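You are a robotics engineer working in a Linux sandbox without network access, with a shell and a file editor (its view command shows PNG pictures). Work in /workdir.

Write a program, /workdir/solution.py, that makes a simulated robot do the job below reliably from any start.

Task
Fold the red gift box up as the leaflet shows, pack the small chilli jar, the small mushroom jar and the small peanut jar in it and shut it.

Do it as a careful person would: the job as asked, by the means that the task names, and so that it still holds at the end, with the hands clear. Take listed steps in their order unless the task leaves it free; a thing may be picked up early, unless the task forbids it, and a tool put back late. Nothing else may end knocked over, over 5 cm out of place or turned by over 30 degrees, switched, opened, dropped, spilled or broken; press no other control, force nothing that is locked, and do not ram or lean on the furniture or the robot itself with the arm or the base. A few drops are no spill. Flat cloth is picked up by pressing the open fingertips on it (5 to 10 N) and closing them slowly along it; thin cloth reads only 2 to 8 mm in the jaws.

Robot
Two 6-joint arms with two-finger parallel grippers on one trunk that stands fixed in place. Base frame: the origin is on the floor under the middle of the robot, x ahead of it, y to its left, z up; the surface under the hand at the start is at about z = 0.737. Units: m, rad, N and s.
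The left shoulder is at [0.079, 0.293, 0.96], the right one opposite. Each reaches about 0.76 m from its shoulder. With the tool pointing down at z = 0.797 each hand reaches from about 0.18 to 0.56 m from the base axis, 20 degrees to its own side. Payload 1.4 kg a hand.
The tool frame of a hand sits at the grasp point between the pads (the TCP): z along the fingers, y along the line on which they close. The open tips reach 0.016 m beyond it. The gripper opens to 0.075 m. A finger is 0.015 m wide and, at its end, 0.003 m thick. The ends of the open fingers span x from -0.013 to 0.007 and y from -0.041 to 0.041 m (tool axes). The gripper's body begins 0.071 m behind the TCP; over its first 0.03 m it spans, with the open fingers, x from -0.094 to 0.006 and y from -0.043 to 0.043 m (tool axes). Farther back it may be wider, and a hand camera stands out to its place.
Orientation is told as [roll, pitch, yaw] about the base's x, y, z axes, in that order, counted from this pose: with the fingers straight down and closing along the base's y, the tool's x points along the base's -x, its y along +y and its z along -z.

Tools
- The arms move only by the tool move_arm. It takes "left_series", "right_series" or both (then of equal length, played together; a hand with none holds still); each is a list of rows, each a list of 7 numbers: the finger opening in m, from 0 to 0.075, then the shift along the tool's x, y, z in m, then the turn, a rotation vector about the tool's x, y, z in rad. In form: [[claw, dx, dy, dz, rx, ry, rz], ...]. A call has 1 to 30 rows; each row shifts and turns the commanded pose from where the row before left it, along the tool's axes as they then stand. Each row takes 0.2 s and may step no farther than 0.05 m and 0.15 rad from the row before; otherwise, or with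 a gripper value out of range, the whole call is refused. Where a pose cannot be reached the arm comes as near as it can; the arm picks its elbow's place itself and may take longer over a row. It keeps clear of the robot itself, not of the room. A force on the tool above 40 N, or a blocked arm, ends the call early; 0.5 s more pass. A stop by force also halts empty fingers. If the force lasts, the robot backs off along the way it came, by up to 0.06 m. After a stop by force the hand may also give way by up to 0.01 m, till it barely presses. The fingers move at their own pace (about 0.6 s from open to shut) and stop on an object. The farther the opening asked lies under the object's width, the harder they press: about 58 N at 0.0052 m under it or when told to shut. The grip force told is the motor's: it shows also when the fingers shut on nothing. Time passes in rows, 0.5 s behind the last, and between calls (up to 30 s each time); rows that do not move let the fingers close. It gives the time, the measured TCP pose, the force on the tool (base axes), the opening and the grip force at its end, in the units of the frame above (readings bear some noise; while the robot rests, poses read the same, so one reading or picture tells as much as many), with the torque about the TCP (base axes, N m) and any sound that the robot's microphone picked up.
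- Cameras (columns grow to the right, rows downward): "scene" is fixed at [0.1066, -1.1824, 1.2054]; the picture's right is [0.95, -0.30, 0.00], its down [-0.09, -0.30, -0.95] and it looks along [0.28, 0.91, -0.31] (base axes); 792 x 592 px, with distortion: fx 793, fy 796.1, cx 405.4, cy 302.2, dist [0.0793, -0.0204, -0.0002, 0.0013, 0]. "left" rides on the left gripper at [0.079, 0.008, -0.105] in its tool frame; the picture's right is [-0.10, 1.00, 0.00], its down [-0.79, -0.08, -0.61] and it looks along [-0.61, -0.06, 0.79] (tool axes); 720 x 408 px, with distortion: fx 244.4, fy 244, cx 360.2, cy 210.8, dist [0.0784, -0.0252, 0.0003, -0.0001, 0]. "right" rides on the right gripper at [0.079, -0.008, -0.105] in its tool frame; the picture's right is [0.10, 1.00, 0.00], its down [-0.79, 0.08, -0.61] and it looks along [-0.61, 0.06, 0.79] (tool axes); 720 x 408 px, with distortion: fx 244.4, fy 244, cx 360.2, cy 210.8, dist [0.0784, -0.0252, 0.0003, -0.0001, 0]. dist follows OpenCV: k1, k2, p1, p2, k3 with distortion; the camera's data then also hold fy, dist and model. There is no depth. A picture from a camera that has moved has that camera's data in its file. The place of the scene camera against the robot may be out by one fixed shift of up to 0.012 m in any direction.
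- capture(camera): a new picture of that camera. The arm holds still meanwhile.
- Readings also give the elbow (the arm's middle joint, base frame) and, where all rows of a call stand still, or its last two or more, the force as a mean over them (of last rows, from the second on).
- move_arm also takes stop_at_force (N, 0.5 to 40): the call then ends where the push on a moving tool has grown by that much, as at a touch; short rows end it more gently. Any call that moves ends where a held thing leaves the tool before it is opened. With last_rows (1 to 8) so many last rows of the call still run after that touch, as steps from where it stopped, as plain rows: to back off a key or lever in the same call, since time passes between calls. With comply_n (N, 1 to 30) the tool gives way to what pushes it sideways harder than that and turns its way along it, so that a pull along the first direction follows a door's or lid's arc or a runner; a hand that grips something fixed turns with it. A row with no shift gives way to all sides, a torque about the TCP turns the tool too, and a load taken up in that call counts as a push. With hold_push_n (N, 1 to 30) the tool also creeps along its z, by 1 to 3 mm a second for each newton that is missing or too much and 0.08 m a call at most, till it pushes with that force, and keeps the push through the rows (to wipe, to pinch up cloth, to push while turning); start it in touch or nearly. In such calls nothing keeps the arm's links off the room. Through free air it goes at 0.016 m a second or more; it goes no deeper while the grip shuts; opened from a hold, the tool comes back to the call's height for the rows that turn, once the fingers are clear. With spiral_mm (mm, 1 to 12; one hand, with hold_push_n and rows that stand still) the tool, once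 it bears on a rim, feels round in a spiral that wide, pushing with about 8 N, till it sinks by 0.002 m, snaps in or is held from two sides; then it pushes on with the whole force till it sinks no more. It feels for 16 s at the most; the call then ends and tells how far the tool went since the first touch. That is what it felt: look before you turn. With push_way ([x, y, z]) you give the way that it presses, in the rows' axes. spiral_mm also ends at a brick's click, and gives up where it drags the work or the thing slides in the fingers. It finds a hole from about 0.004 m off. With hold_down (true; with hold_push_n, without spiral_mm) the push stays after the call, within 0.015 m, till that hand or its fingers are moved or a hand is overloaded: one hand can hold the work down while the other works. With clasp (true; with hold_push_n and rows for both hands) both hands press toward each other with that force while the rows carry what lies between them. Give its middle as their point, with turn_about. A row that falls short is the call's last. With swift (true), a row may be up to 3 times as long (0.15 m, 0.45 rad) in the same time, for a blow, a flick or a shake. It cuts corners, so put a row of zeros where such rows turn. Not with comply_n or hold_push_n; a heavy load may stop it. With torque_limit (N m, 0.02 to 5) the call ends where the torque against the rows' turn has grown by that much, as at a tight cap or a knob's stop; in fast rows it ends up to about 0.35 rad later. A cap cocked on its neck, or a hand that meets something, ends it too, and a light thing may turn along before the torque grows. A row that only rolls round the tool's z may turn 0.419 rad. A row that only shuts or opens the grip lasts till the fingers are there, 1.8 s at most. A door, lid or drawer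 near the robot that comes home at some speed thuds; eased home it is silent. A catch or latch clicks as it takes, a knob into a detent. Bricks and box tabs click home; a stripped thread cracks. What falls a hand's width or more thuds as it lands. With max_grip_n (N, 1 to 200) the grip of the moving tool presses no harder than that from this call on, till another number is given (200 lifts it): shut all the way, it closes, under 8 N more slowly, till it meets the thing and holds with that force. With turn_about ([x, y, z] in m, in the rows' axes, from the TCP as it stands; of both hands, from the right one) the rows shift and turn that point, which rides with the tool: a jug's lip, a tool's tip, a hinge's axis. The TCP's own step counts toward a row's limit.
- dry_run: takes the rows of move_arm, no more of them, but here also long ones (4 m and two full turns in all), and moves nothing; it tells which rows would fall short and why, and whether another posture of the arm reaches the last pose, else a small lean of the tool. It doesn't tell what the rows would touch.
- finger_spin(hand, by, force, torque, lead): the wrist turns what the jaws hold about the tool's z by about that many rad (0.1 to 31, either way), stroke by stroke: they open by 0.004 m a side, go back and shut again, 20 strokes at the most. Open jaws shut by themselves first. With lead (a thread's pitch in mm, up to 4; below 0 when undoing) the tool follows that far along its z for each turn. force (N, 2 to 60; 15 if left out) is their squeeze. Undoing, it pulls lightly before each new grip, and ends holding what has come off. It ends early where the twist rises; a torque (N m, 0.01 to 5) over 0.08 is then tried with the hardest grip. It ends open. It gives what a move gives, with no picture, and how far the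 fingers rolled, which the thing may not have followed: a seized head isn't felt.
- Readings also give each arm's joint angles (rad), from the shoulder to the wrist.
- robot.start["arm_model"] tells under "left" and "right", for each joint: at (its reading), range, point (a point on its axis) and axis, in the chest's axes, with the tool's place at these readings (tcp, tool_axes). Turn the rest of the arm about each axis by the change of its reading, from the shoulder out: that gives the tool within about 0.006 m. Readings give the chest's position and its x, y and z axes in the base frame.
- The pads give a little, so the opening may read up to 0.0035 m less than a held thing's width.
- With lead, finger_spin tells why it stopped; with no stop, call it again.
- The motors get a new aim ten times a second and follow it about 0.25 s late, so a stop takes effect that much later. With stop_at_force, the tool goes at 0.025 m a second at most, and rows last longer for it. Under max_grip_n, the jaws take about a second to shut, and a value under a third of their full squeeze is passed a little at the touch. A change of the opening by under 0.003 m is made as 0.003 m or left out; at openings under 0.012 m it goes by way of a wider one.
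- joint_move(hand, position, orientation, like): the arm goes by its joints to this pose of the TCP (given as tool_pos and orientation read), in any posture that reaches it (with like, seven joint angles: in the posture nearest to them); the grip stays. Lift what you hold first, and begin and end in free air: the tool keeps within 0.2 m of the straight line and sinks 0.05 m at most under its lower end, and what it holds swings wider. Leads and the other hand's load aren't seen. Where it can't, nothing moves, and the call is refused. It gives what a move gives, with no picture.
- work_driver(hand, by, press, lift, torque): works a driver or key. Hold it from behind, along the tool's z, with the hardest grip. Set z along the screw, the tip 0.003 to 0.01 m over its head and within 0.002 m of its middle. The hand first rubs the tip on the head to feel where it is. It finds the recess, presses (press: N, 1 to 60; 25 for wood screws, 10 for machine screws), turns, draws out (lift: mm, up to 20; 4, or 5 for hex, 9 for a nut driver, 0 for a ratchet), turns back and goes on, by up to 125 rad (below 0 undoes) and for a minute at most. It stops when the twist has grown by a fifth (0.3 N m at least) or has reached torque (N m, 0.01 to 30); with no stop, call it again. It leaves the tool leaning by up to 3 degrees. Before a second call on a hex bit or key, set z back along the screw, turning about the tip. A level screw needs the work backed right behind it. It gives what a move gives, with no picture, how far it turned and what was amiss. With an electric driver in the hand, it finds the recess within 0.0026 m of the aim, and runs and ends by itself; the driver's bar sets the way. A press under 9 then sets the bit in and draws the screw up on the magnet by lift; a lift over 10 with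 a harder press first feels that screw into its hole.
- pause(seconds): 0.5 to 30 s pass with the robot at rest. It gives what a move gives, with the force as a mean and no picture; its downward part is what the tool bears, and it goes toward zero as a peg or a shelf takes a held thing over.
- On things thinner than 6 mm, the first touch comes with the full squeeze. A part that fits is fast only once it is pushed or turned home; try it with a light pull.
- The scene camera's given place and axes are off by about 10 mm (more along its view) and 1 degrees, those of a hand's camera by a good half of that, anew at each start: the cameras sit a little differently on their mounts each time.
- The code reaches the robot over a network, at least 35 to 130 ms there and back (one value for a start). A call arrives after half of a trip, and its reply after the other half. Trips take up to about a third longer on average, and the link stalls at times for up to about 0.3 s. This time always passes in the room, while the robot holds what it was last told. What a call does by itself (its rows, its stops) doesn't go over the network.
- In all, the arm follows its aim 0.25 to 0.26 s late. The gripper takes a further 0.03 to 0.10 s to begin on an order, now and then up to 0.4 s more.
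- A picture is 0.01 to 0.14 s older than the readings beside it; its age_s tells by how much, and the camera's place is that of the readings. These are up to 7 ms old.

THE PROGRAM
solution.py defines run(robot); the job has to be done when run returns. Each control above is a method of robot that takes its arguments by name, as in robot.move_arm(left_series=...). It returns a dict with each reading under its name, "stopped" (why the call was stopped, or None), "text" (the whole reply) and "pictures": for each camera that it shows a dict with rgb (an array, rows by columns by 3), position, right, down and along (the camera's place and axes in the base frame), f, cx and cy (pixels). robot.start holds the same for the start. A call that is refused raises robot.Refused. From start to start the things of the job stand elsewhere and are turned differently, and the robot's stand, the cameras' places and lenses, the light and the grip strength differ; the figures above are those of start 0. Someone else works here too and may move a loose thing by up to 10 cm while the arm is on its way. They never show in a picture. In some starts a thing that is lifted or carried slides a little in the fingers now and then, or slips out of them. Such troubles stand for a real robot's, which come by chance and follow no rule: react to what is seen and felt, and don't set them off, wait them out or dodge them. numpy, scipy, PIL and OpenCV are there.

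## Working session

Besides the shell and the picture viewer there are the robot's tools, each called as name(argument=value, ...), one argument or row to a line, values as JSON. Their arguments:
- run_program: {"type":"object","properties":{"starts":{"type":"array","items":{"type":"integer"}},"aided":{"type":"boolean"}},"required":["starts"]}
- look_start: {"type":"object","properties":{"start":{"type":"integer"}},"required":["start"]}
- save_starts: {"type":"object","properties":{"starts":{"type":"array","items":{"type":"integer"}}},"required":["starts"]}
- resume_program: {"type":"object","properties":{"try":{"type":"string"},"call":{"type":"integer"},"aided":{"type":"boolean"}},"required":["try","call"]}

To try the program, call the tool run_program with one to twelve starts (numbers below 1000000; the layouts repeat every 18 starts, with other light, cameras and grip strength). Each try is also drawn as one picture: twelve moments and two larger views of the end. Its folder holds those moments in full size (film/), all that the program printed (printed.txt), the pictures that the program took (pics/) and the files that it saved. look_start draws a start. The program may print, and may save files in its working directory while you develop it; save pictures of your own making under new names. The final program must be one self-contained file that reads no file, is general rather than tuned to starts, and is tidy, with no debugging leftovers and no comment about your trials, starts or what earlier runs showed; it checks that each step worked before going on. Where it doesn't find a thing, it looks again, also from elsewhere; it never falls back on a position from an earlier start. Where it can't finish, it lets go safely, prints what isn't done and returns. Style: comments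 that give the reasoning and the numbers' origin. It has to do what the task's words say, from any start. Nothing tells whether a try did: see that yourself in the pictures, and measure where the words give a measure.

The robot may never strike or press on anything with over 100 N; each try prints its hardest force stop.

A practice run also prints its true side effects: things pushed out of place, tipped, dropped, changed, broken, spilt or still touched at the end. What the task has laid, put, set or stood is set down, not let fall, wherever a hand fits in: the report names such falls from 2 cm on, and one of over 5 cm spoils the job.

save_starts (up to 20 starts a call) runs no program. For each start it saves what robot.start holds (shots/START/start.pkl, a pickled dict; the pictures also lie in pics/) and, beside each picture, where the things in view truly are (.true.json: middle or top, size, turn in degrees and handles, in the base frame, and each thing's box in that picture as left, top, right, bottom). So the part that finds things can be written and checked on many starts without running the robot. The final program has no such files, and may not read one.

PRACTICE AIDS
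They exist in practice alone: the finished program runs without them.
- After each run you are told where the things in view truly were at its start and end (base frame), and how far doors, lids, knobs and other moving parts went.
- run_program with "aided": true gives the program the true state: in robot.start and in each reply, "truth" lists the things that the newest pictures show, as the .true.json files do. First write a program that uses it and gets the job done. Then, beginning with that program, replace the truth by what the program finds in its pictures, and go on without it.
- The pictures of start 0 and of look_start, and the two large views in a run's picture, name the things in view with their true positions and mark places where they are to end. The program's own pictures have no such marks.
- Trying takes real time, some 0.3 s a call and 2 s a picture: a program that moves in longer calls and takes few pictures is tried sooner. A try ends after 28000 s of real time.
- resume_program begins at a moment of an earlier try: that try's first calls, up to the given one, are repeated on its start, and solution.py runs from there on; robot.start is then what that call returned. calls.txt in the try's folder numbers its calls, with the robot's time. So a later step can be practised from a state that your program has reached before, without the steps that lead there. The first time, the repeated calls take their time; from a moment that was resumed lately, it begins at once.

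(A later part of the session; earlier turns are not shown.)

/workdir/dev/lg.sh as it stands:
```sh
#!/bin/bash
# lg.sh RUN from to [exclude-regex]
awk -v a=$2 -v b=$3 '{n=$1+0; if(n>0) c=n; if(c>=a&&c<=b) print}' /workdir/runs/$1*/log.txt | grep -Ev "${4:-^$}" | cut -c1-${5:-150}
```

```bash
cd /workdir; cat src/c_box.py src/e_bench.py
```

```text
from b_arm import *
# ------------------------------------------------------------------------------------------
# The box. Its frame: the origin on the table under the middle of the floor, x toward the lid,
# y to the left. All sizes are measured on rectified hand-camera pictures of the flat blank.
# ------------------------------------------------------------------------------------------

CARD = 3.0  # thickness; the creases lie halfway up


@dataclass
class Panel:
    parent: str
    way: np.ndarray  # from its crease outward, in the flat blank
    crease: float  # how far along `way` the crease lies
    corners: np.ndarray  # of its outline in the flat blank, from the crease round to the crease

    @cached_property
    def hinge(self):
        return self.way * self.crease + Z * CARD / 2, np.cross(self.way, Z)

    @property
    def moment(self):
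        """A crease yields at about 1 N mm for each mm of its length."""
        return np.linalg.norm(self.corners[0] - self.corners[-1])


def make_panels():
    def both(half):
        return half + [(x, -y) for x, y in reversed(half)]

    panels = {
        'front wall': (None, -X, 61.5, both([(-61.5, 99.8), (-126.4, 99.8), (-126.4, 11),
                                             (-118, 7), (-115.5, 2)])),
        'back wall': (None, X, 61.5, both([(61.5, 99.8), (126.5, 99.8)])),
        'lid': ('back wall', X, 126.5, both([(126.5, 92.3), (246.4, 92.3)])),
        'flap': ('lid', X, 246.4, both([(246.4, 87.4), (286, 87.4), (294, 84.8), (302, 77),
                                        (304.7, 68)])),
    }
    for name, side in (('left', 1), ('right', -1)):
        ear = [(63.5, 99.8), (64, 154), (68, 157.8), (108.9, 157.8), (122.4, 132.5), (124.4, 99.8)]
        for part, parent, crease, corners in (
                ('front ear', 'front wall', 99.8, [(-x, y) for x, y in ear]),
                ('back ear', 'back wall', 99.8, ear),
                ('outer wall', None, 103.3, [(-62.5, 103.3), (-62.5, 168.2), (62.5, 168.2),
                                             (62.5, 103.3)]),
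                ('wall top', name + ' outer wall', 168.2, [(-58.9, 168.2), (-58.7, 175.1),
                                                           (58.7, 175.1), (58.9, 168.2)]),
                ('inner wall', name + ' wall top', 175.1, [(-58.7, 175.1), (-56, 238.7),
                                                           (56, 238.7), (58.7, 175.1)]),
                ('lid wing', 'lid', 92.3, [(129, 92.3), (132.8, 107), (141.2, 119.3),
                                           (156.8, 133.7), (179.8, 148), (220.3, 148),
                                           (239.7, 92.3)])):
            panels[f'{name} {part}'] = parent, side * Y, crease, [(x, side * y) for x, y in corners]
    return {name: Panel(*panel[:3], np.array(panel[3], float)) for name, panel in panels.items()}


PANELS = make_panels()
FLOOR = np.array([(-61.5, -103.3), (-61.5, 103.3), (61.5, 103.3), (61.5, -103.3)])


class Box:
    """Where the box stands and how far each crease is folded."""

    def __init__(self, x, y, z, yaw):
        self.origin, self.yaw = vec(x, y, z), yaw
        self.angles = dict.fromkeys(PANELS, 0.0)
        self.locked = set()  # the creases that can no longer move

    @property
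    def axes(self):
        return about(Z, self.yaw)

    def world(self, points):
        return self.origin + np.asarray(points, float) @ self.axes.T

    def own(self, points):
        return (points - self.origin) @ self.axes

    def frames(self, angles=()):
        """The turn and shift that take each panel from the flat blank to where it is in the box."""
        angles, frames = {**self.angles, **dict(angles)}, {None: (np.eye(3), np.zeros(3))}
        for name, panel in PANELS.items():
            axes, shift = frames[panel.parent]
            pivot, line = panel.hinge
            own = axes @ about(line, angles[name])
            frames[name] = own, (axes - own) @ pivot + shift
        return frames

    def folded(self, name, angles=()):
        return self.frames(angles)[name]

    def aim(self, at, axes, grip=0.0, point=TIP, load=(0, 0, 0), press=None, mirror=False,
            folds=()):
        """An aim given in the box's frame; mirrored, it is the same for the other side."""
        flip = MIRROR if mirror else np.eye(3)
        frame = self.axes @ flip
        return Aim(self.origin + frame @ at, frame @ axes @ flip, grip, flip @ point, frame @ load,
                   None if press is None else frame @ press, swapped(dict(folds), mirror))


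def swapped(angles, mirror=True):
    """The same angles for the creases on the other side."""
    other = {'left': 'right', 'right': 'left'} if mirror else {}
    return {' '.join(other.get(word, word) for word in name.split()): angle
            for name, angle in angles.items()}


def inside(corners, points, margin=0.0):
    """Which of the 2D points lie in the convex hull of the corners, grown by the margin."""
    hull = cv2.convexHull(corners.astype(np.float32))[:, 0]
    along = unit(np.roll(hull, -1, 0) - hull)
    outward = np.c_[along[:, 1], -along[:, 0]]
    return (points @ outward.T - (hull * outward).sum(1)).max(-1) < margin


def edge_points(corners, spacing=5.0):
    """Points along an open outline, clear of its corners, and the outward normals there."""
    points, normals = [], []
    for a, b in zip(corners[:-1], corners[1:]):
        length = np.linalg.norm(b - a)
        if length < 12:
            continue
        along = (b - a) / length
        normal = vec(along[1], -along[0])
        normal *= np.sign(normal @ (a - corners.mean(0)))
        for distance in np.linspace(3, length - 3, int(length / spacing)):
            points.append(a + along * distance)
            normals.append(normal)
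    return np.reshape(points, (-1, 2)), np.reshape(normals, (-1, 2))


def blank_outline():
    """Points on the upper edge of the flat blank, where it borders on the table."""
    points, normals = map(np.vstack, zip(*[edge_points(p.corners) for p in PANELS.values()]))
    free = ~np.any([inside(p.corners, points + 5 * normals, 1.0) for p in PANELS.values()], 0)
    on_tab = (np.abs(points[:, 1]) > 238) & (np.abs(np.abs(points[:, 0]) - 32) < 14)
    free &= ~on_tab
    return (np.c_[points[free], np.full(free.sum(), CARD)],
            np.c_[normals[free], np.zeros(free.sum())])


OUTLINE, OUTLINE_NORMALS = blank_outline()


def finger(side, grip):
    """The middle of one open finger's end; `side` is the sign of the tool's y."""
    return TIP + side * (grip / 2 + 1.5) * Y


def against(box, name, spot, angles, axes, grip=0.0, side=0, gap=0.0, load=0.0, mirror=False):
    """The aim at which a fingertip touches a panel's outer face when the creases stand at
    `angles`. `spot` is the place on the flat blank, `side` the finger, or 0 for both shut."""
    own, shift = box.folded(name, {**swapped(box.angles, mirror), **angles})
    normal = own[:, 2]
    reach = np.abs(normal @ axes) @ (6, 1.5 if side else 3, 0)  # half the fingertip's size
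    return box.aim(own @ vec(*spot, 0) + shift - (reach + gap) * normal, axes, grip,
                   finger(side, grip), load * normal, mirror=mirror, folds=angles)
from d_track import *
# ------------------------------------------------------------------------------------------
# Moves and looks that all steps share. Poses are written for the right hand; the left one
# takes their mirror image.
# ------------------------------------------------------------------------------------------

ROOM = Box(0, 0, TABLE_GUESS, 0)
REST = (330, -230, 195), hand(0, 35, 5)  # clear of the upright lid, with all of the box in view
OVERVIEWS = [((330, -270, 190), hand(3)), ((400, -290, 190), hand(30))]
# The arms' errors show only in unlike postures: first high ones, then ones as low as the work.
HIGH_VIEWS = [((340, -130, 170), hand(5)), ((340, -150, 130), hand(0, 45)),
              ((330, -165, 130), hand(15, 0, 80))]
LOW_VIEWS = [((290, -170, 60), hand(0, 20, 85)), ((340, -110, 60), hand(25)),
             ((470, -150, 50), hand(0, 5)), ((420, -130, 70), hand(0, 60)), REST]


class Bench(Rig):
    def __init__(self, robot):
        super().__init__(robot)
        self.box = None
        self.rounds = []

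    def note(self, *a, **k):
        pass

    def other(self, arm):
        return self.left if arm is self.right else self.right

    def look(self, *arms):
        return [View(self.robot.capture(camera=arm.name)['pictures'][arm.name], arm)
                for arm in arms or self.arms]

    def take_pose(self, pose, *arms):
        self.fly({arm: ROOM.aim(*pose, OPEN, mirror=arm.side > 0) for arm in arms or self.arms})

    def rest(self, *arms):
        self.take_pose(REST, *arms)

    def survey(self, poses):
        """Finds the flat blank, the table's height and the arms' errors; returns the pictures."""
        for _ in range(3):
            views = []
            for pose in poses:
                self.take_pose(pose)
                views += self.look()
            sights = [(view, sight_blank(view, self.box or search_blank(view, TABLE_GUESS)))
                      for view in views]
            sights = [(view, sight) for view, sight in sights if sight]
            if all(sum(view.arm is arm for view, _ in sights) > 1 for arm in self.arms):
                self.box, misfit = calibrate(self.arms, self.rounds + [sights])
                self.note('survey %d %.1f' % (len(sights), misfit), True)
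                if misfit < 12:  # else the blank was moved between two pictures
                    self.rounds.append(sights)
                    for view in views:
                        view.camera = view.camera_with(view.arm.errors)
                    return views
            self.box = None
        raise Failed('the flat box was not found')

    def track(self, expected=(), *arms):
        """Looks where the box is now. `expected` names the creases that were just worked, and the
        angles that they should have. Returns how far the box was from where it was thought."""
        box, before = self.box, self.box.origin.copy()
        box.angles.update(expected)
        views = self.look(*arms)
        for wide in (False, True):
            fitted = deepcopy(box)
            if Fit(views, fitted, dict(expected)).run(wide) < (0.12 if wide else 0.06):
                vars(box).update(vars(fitted))
                return np.linalg.norm(box.origin - before)
        raise Failed('the box does not look as it should')

    def hop(self, aims, height=110):
        """Takes the hands up, over the box's walls and down to their aims."""
        def raised(aim):
            return aim.moved(max(self.box.origin[2] + height - aim.at[2], 0) * Z)
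        low = {arm: raised(arm.aim) for arm in aims if raised(arm.aim).at[2] > arm.aim.at[2]}
        if low:
            self.fly(low, True)
        self.fly({arm: raised(aim) for arm, aim in aims.items()})
        self.fly(aims, True)

    def bear_on(self, aims, force, height=50):
        """Presses fingertips down. They touch first: a press in the air would throw them aside."""
        self.fly({arm: aim.backed(height) for arm, aim in aims.items()})
        self.move({arm: aim.moved(3 * Z) for arm, aim in aims.items()})
        self.move({arm: [replace(aim, press=-3 * Z), replace(aim, press=-force * Z)]
                   for arm, aim in aims.items()})

    def slack(self, arm):
        """The aim at which the hand stays where it is and no longer presses."""
        arm.trim = np.zeros(6)
        return replace(arm.aim, at=arm.where(), press=None, load=np.zeros(3))

    def let_up(self, *arms, height=50):
        here = {arm: self.slack(arm) for arm in arms}
        self.move({arm: [aim, aim.moved(8 * Z), aim.moved(8 * Z).backed(height)]
                   for arm, aim in here.items()})

    def pinch(self, *arms):
        """Shuts the fingers on card, which then reads 2 mm."""
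        self.move({arm: replace(arm.aim, grip=0) for arm in arms}, wait=3)
        self.note('pinch ' + ' '.join('%.1f' % arm.width for arm in arms))
        if not all(1.0 < arm.width < 5.0 for arm in arms):
            raise Failed('the fingers missed the card')

    def slide(self, x, spot=(-20, -195), within=10):
        """Drags the blank under the fingertips of both hands till it lies square before the
        robot, its middle at `x`."""
        box = self.box
        goal = Box(x, 0, box.origin[2], 0)
        for _ in range(5):
            way = goal.origin - box.origin
            if np.abs(way).max() < within and abs(box.yaw) < within / 3:
                return
            count = int(max(np.linalg.norm(way) / 25, abs(box.yaw) / 8)) + 2
            places = [Box(*(box.origin + share * way), box.yaw * (1 - share))
                      for share in np.linspace(0, 1, count)]
            paths = {arm: self.drag_path(arm, places, spot) for arm in self.arms}
            self.fly({arm: path[0].backed(70, grip=OPEN) for arm, path in paths.items()})
            if not box.angles['back wall'] and self.track() > 8:
                continue
            # The fingers hold on the card with a friction of 0.7, the card on the table with 0.4.
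            self.bear_on({arm: path[0] for arm, path in paths.items()}, 8, 55)
            self.follow({arm: [replace(aim, press=-8 * Z) for aim in path[1:]]
                         for arm, path in paths.items()}, step=15)
            self.settle(*self.arms, within=3)
            box.origin, box.yaw = goal.origin.copy(), 0.0
            self.note('slid')
            self.let_up(*self.arms)
            self.rest()
            self.track()
        raise Failed('the blank does not slide')

    def drag_path(self, arm, places, spot):
        """Aims for pressing on the blank in all these places, as upright as the arm can."""
        for pitch, yaw in product((0, 10, 20, 30, 40), (0, 30, 60, 90)):
            path = [place.aim((*spot, CARD), hand(pitch, yaw=yaw), mirror=arm.side > 0)
                    for place in places]
            if arm.reaches(path[0].backed(70), path[0], path[-1], path[-1].backed(60)):
                return path
        raise Failed('the blank is out of reach')

    def let_go(self):
        self.move({arm: replace(arm.aim, grip=min(arm.width + 20, OPEN)) for arm in self.arms},
                  wait=3, max_grip_n=200)

    def back_off(self):
        """Lets go of whatever the hands hold and takes them clear."""
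        for arm in self.arms:
            arm.forget_aim()
        self.aim_anew()
        self.let_go()
        for arm in self.arms:
            if arm.aim.at[2] < TABLE_GUESS + 170 or abs(arm.aim.at[1]) < 180:
                ways = [arm.aim.backed(distance) for distance in (90, 60, 30)]
                away = next((aim for aim in ways if arm.reaches(aim)), ways[-1])
                above = away.moved(max(TABLE_GUESS + 120 - away.at[2], 0) * Z)
                self.move({arm: [away] + [above] * arm.reaches(above)})
        self.rest()
```

```bash
cd /workdir; cat src/e_steps.py; cat dev/harness.py
```

```text
from g_tray import *
# ------------------------------------------------------------------------------------------
# The lid, and the order of it all
# ------------------------------------------------------------------------------------------


class Job(Folder):
    def crease_wings(self):
        """Both hands pinch a wing each and bend it in, so that their pulls on the box cancel."""
        box = self.box

        def at(wing, back=0, grip=0):
            folds = {'right lid wing': wing}
            own, shift = box.folded('right lid wing', folds)
            axes = own @ hand(0, 90, 0, np.interp(wing, (0, 70), (26, 12)))
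            return {arm: [box.aim(own @ vec(180, -120, 1.5) + shift, axes, grip, TIP + back * Z,
                                  mirror=arm.side > 0, folds=folds)] for arm in self.arms}
        self.fly(at(12, 55, 50))
        self.follow(at(8, 0, 50))
        self.pinch(*self.arms)
        for wing in (50, 98):
            self.follow(at(wing))
        self.note('wing')
        self.move(at(48))
        self.move(at(48, 0, 20), wait=2)
        self.move(at(48, 45, 20))
        self.rest()
        self.track({'left lid wing': 48, 'right lid wing': 48, 'lid': 1})

    def clamp_front(self, arm):
        """Holds the box down by its front wall, from the side."""
        def at(back):
            return self.box.aim((-63, -40, 44), hand(0, 56, 90), 25, TIP + back * Z, mirror=arm.side > 0)
        self.fly({arm: at(130)})
        self.follow({arm: [at(50), at(0)]}, step=25)
        self.pinch(arm)
        arm.trim = np.zeros(6)
        self.move({arm: replace(arm.aim, press=-15 * Z)})
        self.track({}, self.other(arm))
        return at

    def release(self, arm):
        self.move({arm: self.slack(arm)})
        self.move({arm: replace(arm.aim, grip=25)}, wait=2)
        self.move({arm: arm.aim.backed(130)})
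        self.rest()

    def centre(self):
        """Draws the box back to its place by the front wall."""
        box = self.box
        arm = self.left if box.origin[1] > 0 else self.right
        at = self.clamp_front(arm)
        self.move({arm: self.slack(arm)})
        box.origin[:2], box.yaw = (TRAY_X, 0), 0.0
        self.move({arm: replace(at(0), grip=0)}, 10)
        self.settle(arm, within=2)
        self.release(arm)
        self.track()

    def squeeze_wing(self, arm):
        """Squeezes a wing flat against the lid: only then does it stay square enough to go in."""
        box = self.box
        self.clamp_front(self.other(arm))

        def at(wing, gap=0, out=36):
            axes = hand(0, np.interp(wing - gap, (30, 75), (66, 72)), 90 + box.angles['lid'])
            return against(box, 'right lid wing', (194, -92.3 - out), {'right lid wing': wing}, axes,
                           out * sin(wing) + 20, 1, gap, 0 if gap else 2.8, arm.side > 0)
        self.fly({arm: at(48, 18, 68)}, True)
        self.follow({arm: [at(48, 10)]})
        for wing in (75, 105, 135):
            self.follow({arm: [at(wing)]}, 3)
            self.note('wing %d' % wing)
        self.move({arm: replace(at(175, 0.1, 30), grip=0, point=finger(-arm.side, 6))}, 8, wait=3)
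        self.note('wing %.1f' % arm.width)
        flat = 3.5 < arm.width < 8  # two layers of card
        arm.trim = np.zeros(6)
        self.move({arm: at(135, 1)}, wait=1)
        self.move({arm: [at(110, 1), at(90, 5), at(85, 50)]}, 20)
        self.release(self.other(arm))
        if flat:
            box.locked.add(arm.name + ' lid wing')
        self.track({arm.name + ' lid wing': 91, 'lid': 1})

    def crease_flap(self):
        box, arm = self.box, self.right
        self.clamp_front(self.left)

        def at(flap, lid, back=0, grip=0, load=0):
            folds = {'flap': flap, 'lid': lid}
            own, shift = box.folded('flap', folds)
            return box.aim(own @ vec(282, -72, 1.5) + shift, own @ hand(0, 90, 0, 22), grip,
                           TIP + back * Z, -load * box.folded('lid', folds)[0][:, 2], folds=folds)
        now = box.angles['flap'], box.angles['lid']
        self.fly({arm: at(*now, 70, 50)})
        self.follow({arm: [at(*now, 30, 50), at(*now, 0, 50)]})
        self.pinch(arm)
        # The lid is leaned back meanwhile, to where the wrist can follow.
        for flap, lid in ((35, -8), (70, -18), (101, -24)):
            self.follow({arm: [at(flap, lid, load=3)]})
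        self.settle(arm, within=3)
        self.note('flap')
        arm.trim = np.zeros(6)
        self.move({arm: [at(80, -16, load=1.5), at(48, -4)]})
        self.move({arm: at(48, -4, 0, 25)}, wait=2)
        self.move({arm: at(48, -4, 100, 25)})
        self.release(self.left)
        self.track({'flap': 49, 'lid': -2})

    def tuck(self):
        """The flap clears the front wall only if it is bent beyond 104 degrees. One finger keeps it
        so, the other brings the lid down, and the left hand stands behind the box as a stop."""
        box, arm = self.box, self.right
        lid_now, flap_now = box.angles['lid'], box.angles['flap']

        def push(lid, flap, gap=0):
            folds = {'back wall': 91, 'lid': lid, 'flap': flap}
            own, shift = box.folded('flap', folds)
            share = np.clip((flap - flap_now) / (14 + 0.75 * flap_now), 0, 1)
            return box.aim(own @ vec(284, 12, -gap) + shift,
                           hand(np.interp(lid, (0, 45, 70), (15, 0, 12)), 25, 90), 60, vec(7, 30, 16),
                           box.folded('lid', folds)[0] @ vec(-4.2, 0, 0.6) * share, folds=folds)
        self.fly({arm: push(lid_now, flap_now, 30).moved(-150 * Y)})
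        self.follow({arm: [push(lid_now, flap_now, gap) for gap in (30, 4)]}, step=30)
        self.move({arm: [push(lid_now + (42 - lid_now) * share, max(80, flap_now + 15))
                         for share in (0.25, 0.6, 1)]}, 10)
        self.note('tuck')
        self.track({'lid': 45, 'flap': 80}, self.left)
        self.bear_on({self.left: box.aim((75, 17, 3), hand(0, -52))}, 14, 120)
        box.origin += box.axes[:, 0] * (box.own(self.left.where())[0] - 70)
        for lid, flap in ((47, 97), (51, 112), (56, 115), (61, 115), (66, 114), (70, 112)):
            self.move({arm: push(lid, flap)}, 12)
            miss = self.settle(arm, within=4, most=10)
            self.note('tuck')
        if miss > 15:
            raise Failed('the flap did not go in')
        # Upright and open, the hand has its front finger outside the wall and no lower than the lid.
        rear = box.own(arm.where(vec(7, -33, 16)))
        arm.trim = np.zeros(6)
        self.move({arm: box.aim(rear - 4 * Z, hand(0, 25, 90), OPEN, vec(7, -40, 16), press=-7 * Z)}, 8)
        self.note('tuck')
        for force in (8, 16):
            self.move({arm: box.aim((*rear[:2], 67), hand(-2, 25, 90), OPEN, vec(7, -40, 16),
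                                    press=-force * Z)}, 6)
            self.note('tuck')
        self.let_up(arm, self.left, height=110)
        self.rest()
        self.track({'lid': 90, 'flap': 90})

    def begin(self):
        self.seek_jars(self.survey(OVERVIEWS + HIGH_VIEWS))
        # The lid must be in reach, and should lie no farther out than the blank did, since the
        # leaflet stands there; nearer than 270 the cameras meet the robot's stand.
        self.flat_x = np.clip(self.box.world(OUTLINE)[:, 0].max() - 328, 272, 300)

    def square_up(self):
        self.rest()
        self.slide(self.flat_x, (20, -135))
        self.survey(LOW_VIEWS)

    def next_step(self):
        """The first of the leaflet's steps that is not done, going by what was last seen."""
        if not self.box or any(place is None for place in self.jars.values()):
            return 'find the box and the jars', self.begin
        angles, locked = self.box.angles, self.box.locked
        folding = 'front wall' not in locked
        astray = np.linalg.norm(self.box.origin[:2] - (TRAY_X + 10, 0)) > 35 or abs(self.box.yaw) > 8
        steps = [
            (folding and any(map(in_the_way, self.jars.values())), 'move the jars aside', self.clear_table),
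            (len(self.rounds) < 2, 'lay the blank straight', self.square_up),
            (angles['back wall'] < 22, 'raise the back wall', self.raise_back),
            (angles['back wall'] < 55 and angles['front wall'] < 45, 'crease the back wall', self.flip_back),
            (angles['front wall'] < 45, 'fold the front wall', self.raise_front),
            *[(min(angles[f'{arm.name} {end} ear'] for end in ('front', 'back')) < EAR_IN,
               f'fold the {arm.name} ears in', partial(self.fold_ears, arm)) for arm in (self.right, self.left)],
            ('right outer wall' not in locked, 'fold the right wall', self.right_side),
            (folding, 'fold the left wall', self.left_side),
            (astray and angles['lid'] < 45, 'put the box straight', self.centre),
            (self.jars, 'pack the jars', self.pack),
            (min(angles['left lid wing'], angles['right lid wing']) < 30, 'bend the wings', self.crease_wings),
            *[(f'{arm.name} lid wing' not in locked, f'fold the {arm.name} wing in',
               partial(self.squeeze_wing, arm)) for arm in self.arms],
            (angles['flap'] < 30 and angles['lid'] < 25, 'fold the flap', self.crease_flap),
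            (angles['lid'] < 85, 'shut the lid', self.tuck),
        ]
        return next(((words, step) for due, words, step in steps if due), None)

    def recover(self):
        self.back_off()
        if self.box:
            self.track({name: self.box.angles[name] for name in self.worked - self.box.locked})
            if self.jars and (len(self.rounds) < 2 or 'front wall' in self.box.locked):
                self.seek_jars()
                self.rest()

    def work(self):
        tries = Counter()
        while due := self.next_step():
            words, step = due
            tries[words] += 1
            if tries[words] > (8 if 'jars' in words else 4):
                raise Failed('it failed again and again')
            try:
                step()
            except (Failed, self.robot.Refused) as trouble:
                print(f'Could not {words}: {trouble}. Trying again.')
                for attempt in range(3):
                    try:
                        self.recover()
                        break
                    except (Failed, self.robot.Refused):
                        if attempt == 2:
                            raise


def run(robot):
    job = Job(robot)
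    try:
        job.work()
        print('The box is folded, packed and shut.')
    except (Failed, robot.Refused) as trouble:
        print(f'Gave up ({trouble}). Not done: {job.next_step()[0]}, and all that follows it.')
SNAP={}; LOUD=['$^']; OPT=dict(fix=True,stop=None,fails=2)
import re,sys,pickle,time,traceback,os; sys.path[:0]=['/workdir/src','/workdir/dev']
from e_steps import *
import common,x
np.set_printoptions(suppress=True,precision=1,linewidth=200)
def ab(n): return ''.join(w[0] for w in n.split())
def log(*o,loud=False):
    print(*o,file=open('log.txt','a'))
    if loud: print(*o)
fm=lambda v,d=0:','.join(f'{x:.{d}f}' for x in v)
class Stop(Exception): pass
class Spy:
    """wraps the robot: counts calls, keeps truth, saves pictures"""
    def __init__(s,r): s.r=r; s.start=r.start; s.n=0; s.T={}; s.new={}; s.upd(r.start); s.job=None; s.tag=''; s.t=0
    def upd(s,r):
        s.new={t['name'].replace('tuck ',''):dict(t,n=s.n) for t in r.get('truth',[])} or s.new; s.T.update(s.new)
    def __getattr__(s,k):
        f=getattr(s.r,k)
        if k=='Refused': return f
        def g(**kw):
            try: r=f(**kw)
            except s.r.Refused as e: log('    ## refused',k,e); raise
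            s.n+=1; s.upd(r)
            if 'time_s' in r: s.t=r['time_s']
            if 'left_grip_force' in r: s.last=r
            for l in r['text'].split('\n'):
                if re.search('sound|heard|click|thud',l): log('    ##',l[:100])
            if r.get('stopped'): log('    ##',s.n,k,r.get('time_s'),r.get('stopped')[:110])
            if k=='capture':
                c=kw['camera']; j=s.job; a=getattr(j,c,None)
                pickle.dump(dict(pic=r['pictures'][c],T=s.T,cam=c,arm=a,box=j.box),open(f'c{s.n:03d}_{c}_{s.tag}.pkl','wb'))
            return r
        return g
class Dev(Job):
    def snap(s,*cs):
        for c in cs: s.robot.capture(camera=c)
    def loud(s,r): LOUD[0]=r
    def opt(s,**k): OPT.update(k)
    def snapat(s,**k): SNAP.update(k)
    def rawbox(s,since=None):
        T={k:v for k,v in s.robot.T.items() if v.get('n',0)>=(s.robot.n if since is None else since) and (k=='red gift box' or k[13:] in('back wall','front wall','left outer wall','right outer wall'))}
        if 'red gift box' not in T: return None
        x,y,th,z=common.boxpose(T)
        if len(T)<3: th=np.radians(T['red gift box']['yaw']+90)
        return Box(x*1e3,y*1e3,z*1e3,np.degrees(th))
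    def mine(s,p): return s.gauge[1].world(s.gauge[0].own(p))
    def truebox(s,since=None):
        t=s.rawbox(since)
        return t and hasattr(s,'gauge') and Box(*s.mine(t.origin),t.yaw+s.gauge[1].yaw-s.gauge[0].yaw)
    def survey(s,p):
        v=super().survey(p); t=s.rawbox(s.robot.n-1)
        if t: s.gauge=(t,deepcopy(s.box)); log('gauge',s.box.origin-t.origin,round(s.box.yaw-t.yaw,1))
        return v
    def seek_jars(s,*a):
        super().seek_jars(*a); s.jarerr()
    def jarerr(s):
        if hasattr(s,'gauge'): log('jars',*[f"{n[0]}({fm(p[:2])})e({fm((p-s.mine(np.array(s.robot.T[f'small {n} jar']['centre'])*1e3))[:2])})" for n,p in s.jars.items()])
    def track(s,expected=(),*arms):
        n0=s.robot.n; b0=deepcopy(s.box); b0.angles.update(expected); t0=time.process_time(); bad=''
        if len(arms)==1 and s.robot.T: s.look(s.other(arms[0]))
        try: super().track(expected,*arms)
        except Failed:
            bad='LOST'
            if not (s.robot.T and OPT['fix']): raise
        finally:
            t=s.truebox(n0+1)
            if t:
                for n in PANELS:
                    v=s.robot.T.get('red gift box '+n,{}); t.angles[n]=v['now'] if v.get('n',0)>n0 else None
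            pickle.dump(dict(n=range(n0+1,s.robot.n+1),box=b0,loose=list(expected),arms=[a.name for a in arms or s.arms],true=t,got=s.box,tag=s.robot.tag),open(f't{s.robot.n:03d}.pkl','wb'))
        b=s.box; o=[f'{s.robot.n} track{bad} ({fm([*b.origin[:2],b.yaw])})']
        if t:
            e=np.r_[(b.origin-t.origin)[:2],b.yaw-t.yaw]; o.append(f'e({fm(e,1)})')
            if OPT['fix'] and (bad or np.abs(e*(1,1,2)).max()>3.5): b.origin[:2]=t.origin[:2]; b.yaw=t.yaw; o.append('FIX')
        for n in PANELS:
            tr=t.angles[n] if t else None
            if n not in b.locked and (b.angles[n] or tr and abs(tr)>5):
                o.append(f'{ab(n)}={b.angles[n]:.0f}'+('' if tr is None else f'/{tr:.0f}'))
                if tr is not None and OPT['fix'] and abs(b.angles[n]-tr)>4: b.angles[n]=tr; o[-1]+='!'
        log(*o,'%.1fs'%(time.process_time()-t0))
        return np.linalg.norm(b.origin-b0.origin)
    def note(s,tag,full=False):
        if not s.box: return
        o=[f'{s.robot.n} {tag}']; last=s.__dict__.setdefault('_l',{})
        for a in s.arms:
            if last.get(a.name) is not a.aim and not tag.startswith('==') or tag.startswith('fail'): o.append(f'{a.name[0].upper()}e({fm((a.where()-a.aim.at)@s.box.axes)})F({fm(a.force()@s.box.axes)})')
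            last[a.name]=a.aim
        for n in PANELS:
            v=s.robot.T.get('red gift box '+n,{}).get('now',0)
            if abs(v-last.get(n,0))>1.5 or (full and abs(v-last.get(n+'!',0))>1.5):
                o.append(f'{ab(n)}={v:.0f}'); last[n]=v
                if full: last[n+'!']=v
        t=s.truebox()
        if t:
            d=np.r_[s.box.own(t.origin),t.yaw-s.box.yaw,s.robot.T['red gift box']['tilt']]
            if np.abs(d-last.get('box',0)).max()>1.5: o.append(f'box({fm(d)})'); last['box']=d
        log(*o,loud=re.match(LOUD[0],tag) or tag.startswith('fail'))
        for k,cs in SNAP.items():
            if re.match(k,tag): s.snap(*cs.split())
    def save(s,tag):
        s.saved=s.robot.n,s.robot.T
        for v in [v for r in s.rounds for v,_ in r]+s.overview: v.__dict__.pop('colours',0)
        pickle.dump({k:v for k,v in s.__dict__.items() if k!='robot'},open(f's{s.robot.n}.pkl','wb')); s.note(f'== {tag} t={time.time()-T0[0]:.0f}/{s.robot.t:.0f}',True)
    def next_step(s):
        d=super().next_step(); s.save(d and d[0])
        if not d: log('DONE',s.robot.n,round(time.time()-T0[0]),loud=True); return d
        s.robot.tag=d[0].replace(' the ',' ').replace(' ','-')
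        if OPT['stop'] and re.search(OPT['stop'],d[0]): raise Stop(d[0])
        return d
    def recover(s):
        e=sys.exc_info(); s.note('fail '+str(e[1])[:150]+' '+' '.join(f'{f.name}:{f.lineno}' for f in traceback.extract_tb(e[2])[1:5]),True); s.snap('scene'); OPT['fails']-=1
        if OPT['fails']<0: raise Stop('fails')
        super().recover()
T0=[0]
def play(robot,steps,state=None):
    spy=Spy(robot); T0[0]=time.time()
    if state: j=Dev.__new__(Dev); j.__dict__=pickle.load(open('/workdir/runs/'+state,'rb')); spy.n,T=j.saved; spy.T={**T,**spy.T}; j.robot=spy
    else: j=Dev(spy)
    spy.job=j
    try:
        for st in steps.split():
            spy.tag=st.split('(')[0]; eval(('x.'+st+'(j)' if st[0]=='x' else 'j.'+st+('' if '(' in st else '()')),{'j':j,'L':j.left,'R':j.right,**globals()})
            if not st.startswith(('snap','loud','opt','work')): j.save('after '+st)
    except Stop as e: log('stopped before',e,spy.n,round(time.time()-T0[0]),loud=True)
    except Exception: log(repr(sys.exc_info()[1])[:400],[(f.name,f.lineno) for f in traceback.extract_tb(sys.exc_info()[2])][2:],loud=True); j.note('fail',True); j.snap('scene')
```

```bash
cd /workdir; grep -n "==" runs/085_start19/log.txt | cut -c1-140; echo; grep -n "==" runs/085_start29/log.txt | cut -c1-140
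```

```text
4:15 == move the jars aside t=28/11
8:29 == move the jars aside t=56/38
12:43 == move the jars aside t=79/56
16:58 == lay the blank straight t=103/76
25:108 == raise the back wall t=198/127
39:146 == crease the back wall t=307/185 bw=33 rbe=28 box(0,0,0,0,0)
46:167 == fold the front wall t=362/216 bw=54 l=10 rbe=24 row=0 rwt=1 rlw=1
69:237 == fold the right ears in t=566/317 fw=69 bw=50 lfe=-1 rfe=9 box(0,0,0,0,0)
83:268 == fold the left ears in t=632/367 fw=63 bw=44 rfe=88 rbe=87
97:299 == fold the right wall t=703/414 fw=61 bw=40 l=12 lfe=88 lbe=88 box(1,1,0,0,0)
133:378 == fold the right ears in t=943/520 fw=82 lfe=82 lbe=88 rfe=88 rbe=85 row=51 rwt=35 riw=68 box(-2,2,0,-1,0)
146:455 == fold the right wall t=1064/609
159:532 == fold the right wall t=1182/695

4:15 == move the jars aside t=39/12
8:29 == move the jars aside t=70/41
12:44 == lay the blank straight t=93/59
21:98 == raise the back wall t=204/116 box(0,0,0,0,0)
35:136 == crease the back wall t=308/175 bw=34 rbe=28 box(1,1,0,-0,0)
42:157 == fold the front wall t=362/206 bw=56 l=10 low=0 lwt=-0 liw=0 rbe=24 row=0 rwt=1 rlw=2 box(1,-1,0,-0,0)
65:228 == fold the right ears in t=578/310 fw=69 bw=52 l=11 lfe=-1 rfe=9 riw=1 box(0,-1,0,-0,0)
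79:259 == fold the left ears in t=651/360 fw=63 bw=44 rfe=88 rbe=89 box(2,-2,0,-1,0)
93:290 == fold the right wall t=717/408 fw=61 bw=41 lfe=88 lbe=89
129:368 == fold the right ears in t=962/515 fw=81 lfe=82 lbe=88 low=2 rfe=88 rbe=86 row=52 rwt=32 riw=70 box(0,2,0,-1,0)
137:400 == fold the right ears in t=1030/564 fw=76 bw=52 low=-0 rfe=88 rbe=89 row=53 rwt=28 riw=56 box(2,0,0,-0,0)
147:434 == fold the right ears in t=1105/614 fw=72 bw=54 rfe=88 row=44 rwt=31 riw=62 box(5,-1,0,1,0)
161:477 == fold the right wall t=1201/678 bw=21 rbe=94 row=58 rwt=28 riw=57 box(2,-0,0,-0,0)
164:484 == fold the right wall t=1210/684
167:491 == fold the right wall t=1220/690
```

```bash
cd /workdir; dev/lg.sh 085_start19 146 167; echo; dev/lg.sh 085_start19 299 378; echo ======; dev/lg.sh 081_start3 335 407
```

```text
146 track (314,-0,1) e(-0.3,-0.0,-0.1) bw=33 rbe=25/28 0.8s
146 == crease the back wall t=307/185 bw=33 rbe=28 box(0,0,0,0,0)
153 pinch 2.0 Le(-1,0,1)F(0,-1,-31) Re(0,1,1)F(-1,1,0) rlw=14
154 back 70 Re(0,0,-0)F(-1,2,-0) bw=70 l=6 rlw=6
155 back 100 Re(3,0,2)F(-2,2,-2) l=10 row=-2 rlw=-1
156 back 126 Re(15,1,15)F(-3,1,-4) l=32 low=-2 liw=2 row=-7 rwt=6 rlw=-4 box(0,-0,3,0,1)
160 set low=0 rbe=25 box(0,-0,1,0,1)
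167 track (314,-1,1) e(-0.3,0.5,-0.1) bw=60 rbe=18/24 0.7s
167 == fold the front wall t=362/216 bw=54 l=10 rbe=24 row=0 rwt=1 rlw=1

299 track (385,-3,-0) e(-1.1,-0.6,-0.1) fw=61 bw=47 lfe=91/88 lbe=95/88 rfe=84/88 rbe=88/87 1.2s
299 == fold the right wall t=703/414 fw=61 bw=40 l=12 lfe=88 lbe=88 box(1,1,0,0,0)
304 pinch 2.1 Re(0,0,-1)F(-0,0,-0) rbe=90
310 drawn Re(-0,1,1)F(-2,-0,2) bw=80
312 track (387,-3,-0) e(0.0,-0.6,-0.0) fw=60/61 bw=87/80 l=0/12 lfe=91 lbe=94 rfe=85/88 rbe=89/90 2.7s
318 drawn Le(2,-2,1)F(1,-1,-12)
320 drawn Le(-4,-1,3)F(4,-2,-16) box(-0,0,0,-0,1)
321 eased Le(-0,0,0)F(1,-1,-8)
325 backed Le(3,-1,2)F(-4,1,-4)
326 pinch 2.1 Le(3,-0,2)F(-4,0,-5) lfe=90 lbe=90 box(-1,2,0,0,1)
331 track (387,-0,-1) e(1.5,0.8,-0.4) fw=87/89 bw=87/80 l=0/12 lfe=91/90 lbe=93/90 rfe=88 rbe=88/87 0.6s
338 down Le(1,-0,-0)F(-1,0,-16) Re(2,-0,0)F(-0,0,-0) fw=89 rbe=87 box(-1,-0,0,0,0)
339 push Re(1,-3,0)F(-0,6,-3)
340 pry 7 Re(0,-0,-1)F(-0,5,2) row=3
341 pry 18 Re(1,-0,0)F(-0,5,1) row=4 rwt=7 riw=6
342 pry 68 Re(-0,2,-5)F(-0,3,0) row=7 rwt=50 riw=14
346 track (388,-3,-1) e(2.1,-1.8,-0.8) fw=88/90 bw=88/80 l=0/12 lfe=91/90 lbe=91/90 rfe=90 rbe=87 rwt=23 0.7s
349 raise Re(1,-1,2)F(-0,2,-1) row=-0 rwt=22 riw=1 box(-2,2,0,1,0)
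350 raise Re(1,3,-2)F(-1,0,1) row=12 rwt=32 riw=4
351 raise Re(-0,-2,-3)F(0,2,0) row=32 rwt=36
352 raise Re(-2,-0,0)F(1,2,-1) row=57 rwt=38 riw=7
353 raise Re(1,-1,-1)F(-0,1,-0) row=78 rwt=40
354 roll 55.4 55.4 Re(0,-2,2)F(1,2,-3) rfe=90 rbe=93 row=90 rwt=54 riw=12
355 roll 58.0 58.4 Re(1,-3,1)F(2,3,-5) rwt=63 riw=39
356 roll 49.7 49.6 Re(6,1,4)F(-1,-0,-1) rbe=95 riw=62
357 roll 41.7 40.0 Re(6,3,6)F(-2,0,0) rwt=58 riw=86
358 roll 39.0 37.4 Re(7,4,8)F(-1,0,-2) rbe=92 rwt=54 riw=101
359 roll 20.4 Re(9,6,15)F(0,0,-7) rbe=90 riw=114
360 seat shut 20.2 Re(-1,5,6)F(3,-0,-4) riw=113
361 seat 20.4 Re(0,4,5)F(2,0,-26) rwt=56 box(-1,3,0,2,0)
362 seat open Re(1,2,5)F(3,1,-26) rwt=59
364 seat 8.3 Re(1,-1,6)F(3,2,-33) rwt=60 riw=119
365 seat open Re(1,1,5)F(3,2,-32) rwt=66 riw=109
367 seat 8.3 Re(1,-0,5)F(4,3,-33) riw=112
368 seat open Re(2,2,5)F(3,2,-31) rwt=69 riw=105
369 fail the tabs of the right wall did not click home right_side:349 fold_side:323 seat_side:305 Le(-0,2,-1)F(-3,1,-13) Re(3,2,8)F(3,2,-21) fw=90 bw=
378 track (347,-26,-3) e(2.1,-2.1,0.6) fw=76 bw=52 l=15 lfe=81/82 lbe=84 rfe=68/88 rbe=94/85 row=92/51 rwt=42/35 riw=20/68 rlw=5/1 4.0s
378 == fold the right ears in t=943/520 fw=82 lfe=82 lbe=88 rfe=88 rbe=85 row=51 rwt=35 riw=68 box(-2,2,0,-1,0)
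======
335 track (360,3,1) e(-2.0,-0.5,0.3) fw=61 bw=46 lfe=86/88 lbe=88/89 rfe=87/88 rbe=88/88 1.0s
335 == fold the right wall t=628/466 fw=61 bw=39 lfe=88 lbe=89
344 pinch 1.9 Re(1,0,0)F(0,0,1) bw=46
350 drawn Re(-1,1,-0)F(0,-0,0) bw=85 box(1,2,0,-1,0)
352 track (360,3,1) e(-1.4,-1.6,0.5) fw=61/61 bw=84/85 lfe=89 lbe=90 rfe=87/88 rbe=88/89 0.5s
358 drawn Le(-4,-1,-3)F(3,-0,-12) fw=56
360 drawn Le(-5,-0,3)F(7,-2,-20)
361 eased Le(-1,0,1)F(2,-1,-8)
363 backed Le(1,-0,2)F(-1,0,-6) lfe=85
364 pinch 2.3 Le(-0,1,2)F(-0,-0,-9) lfe=90
369 track (362,7,-0) e(0.7,1.8,-0.6) fw=86/86 bw=85/85 lfe=89/90 lbe=91/90 rfe=89 rbe=89/88 0.6s
376 down Le(-1,1,-1)F(1,-1,-19) Re(2,1,0)F(-0,-0,-2) fw=86 box(-1,-2,0,1,0)
377 push Re(3,-3,0)F(-0,6,-4)
378 pry 7 Re(0,-0,-3)F(-0,5,4) row=2
379 pry 18 Re(1,-1,-1)F(-0,5,3) row=4 rwt=6 riw=6
380 pry 68 Re(1,5,-4)F(0,2,0) row=10 rwt=48 riw=14
384 track (362,8,0) e(0.7,1.7,-0.3) fw=86/86 bw=85/85 lfe=89/90 lbe=90/90 rfe=89 rbe=88 rwt=19 0.4s
387 raise Re(-0,1,2)F(-0,1,-0) row=1 rwt=21 riw=1
388 raise Re(-0,3,-0)F(-0,-0,1) row=13 rwt=32 riw=5
389 raise Re(0,-2,-4)F(0,1,-0) row=33 rwt=36
390 raise Re(-1,2,1)F(-1,-2,3) row=60 riw=7
391 raise Re(1,-1,0)F(-1,-1,2) row=81
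392 roll 55.4 54.3 Re(1,-4,-1)F(-1,0,-0) rfe=90 rbe=90 row=90 rwt=57 riw=12
393 roll 58.0 57.4 Re(0,-4,1)F(0,1,-3) rwt=89
394 roll 49.7 49.8 Re(5,-1,4)F(0,1,-3) rwt=93 riw=30
395 roll 41.7 42.2 Re(5,1,4)F(-0,1,-3) riw=50
396 roll 39.0 37.6 Re(6,1,5)F(-1,1,-3) riw=63
397 roll 19.4 Re(8,4,6)F(-0,1,-5) rwt=69 riw=105
398 seat shut 9.1 Re(-4,-1,-1)F(2,0,-2) riw=111
    ## heard: click, click
399 seat 9.1 Re(-4,1,4)F(2,-1,-14) rwt=84 riw=97
400 seat 9.1 Re(-7,2,-0)F(2,-1,-24) rwt=90 riw=90
407 track (361,6,2) e(-1.1,-1.7,0.1) fw=89/87 bw=86/86 lfe=91/88 lbe=91/89 0.4s
407 == fold the left wall t=801/555 fw=87 bw=86 lfe=88 row=90 rwt=90 riw=90 box(1,2,0,-0,0)
```

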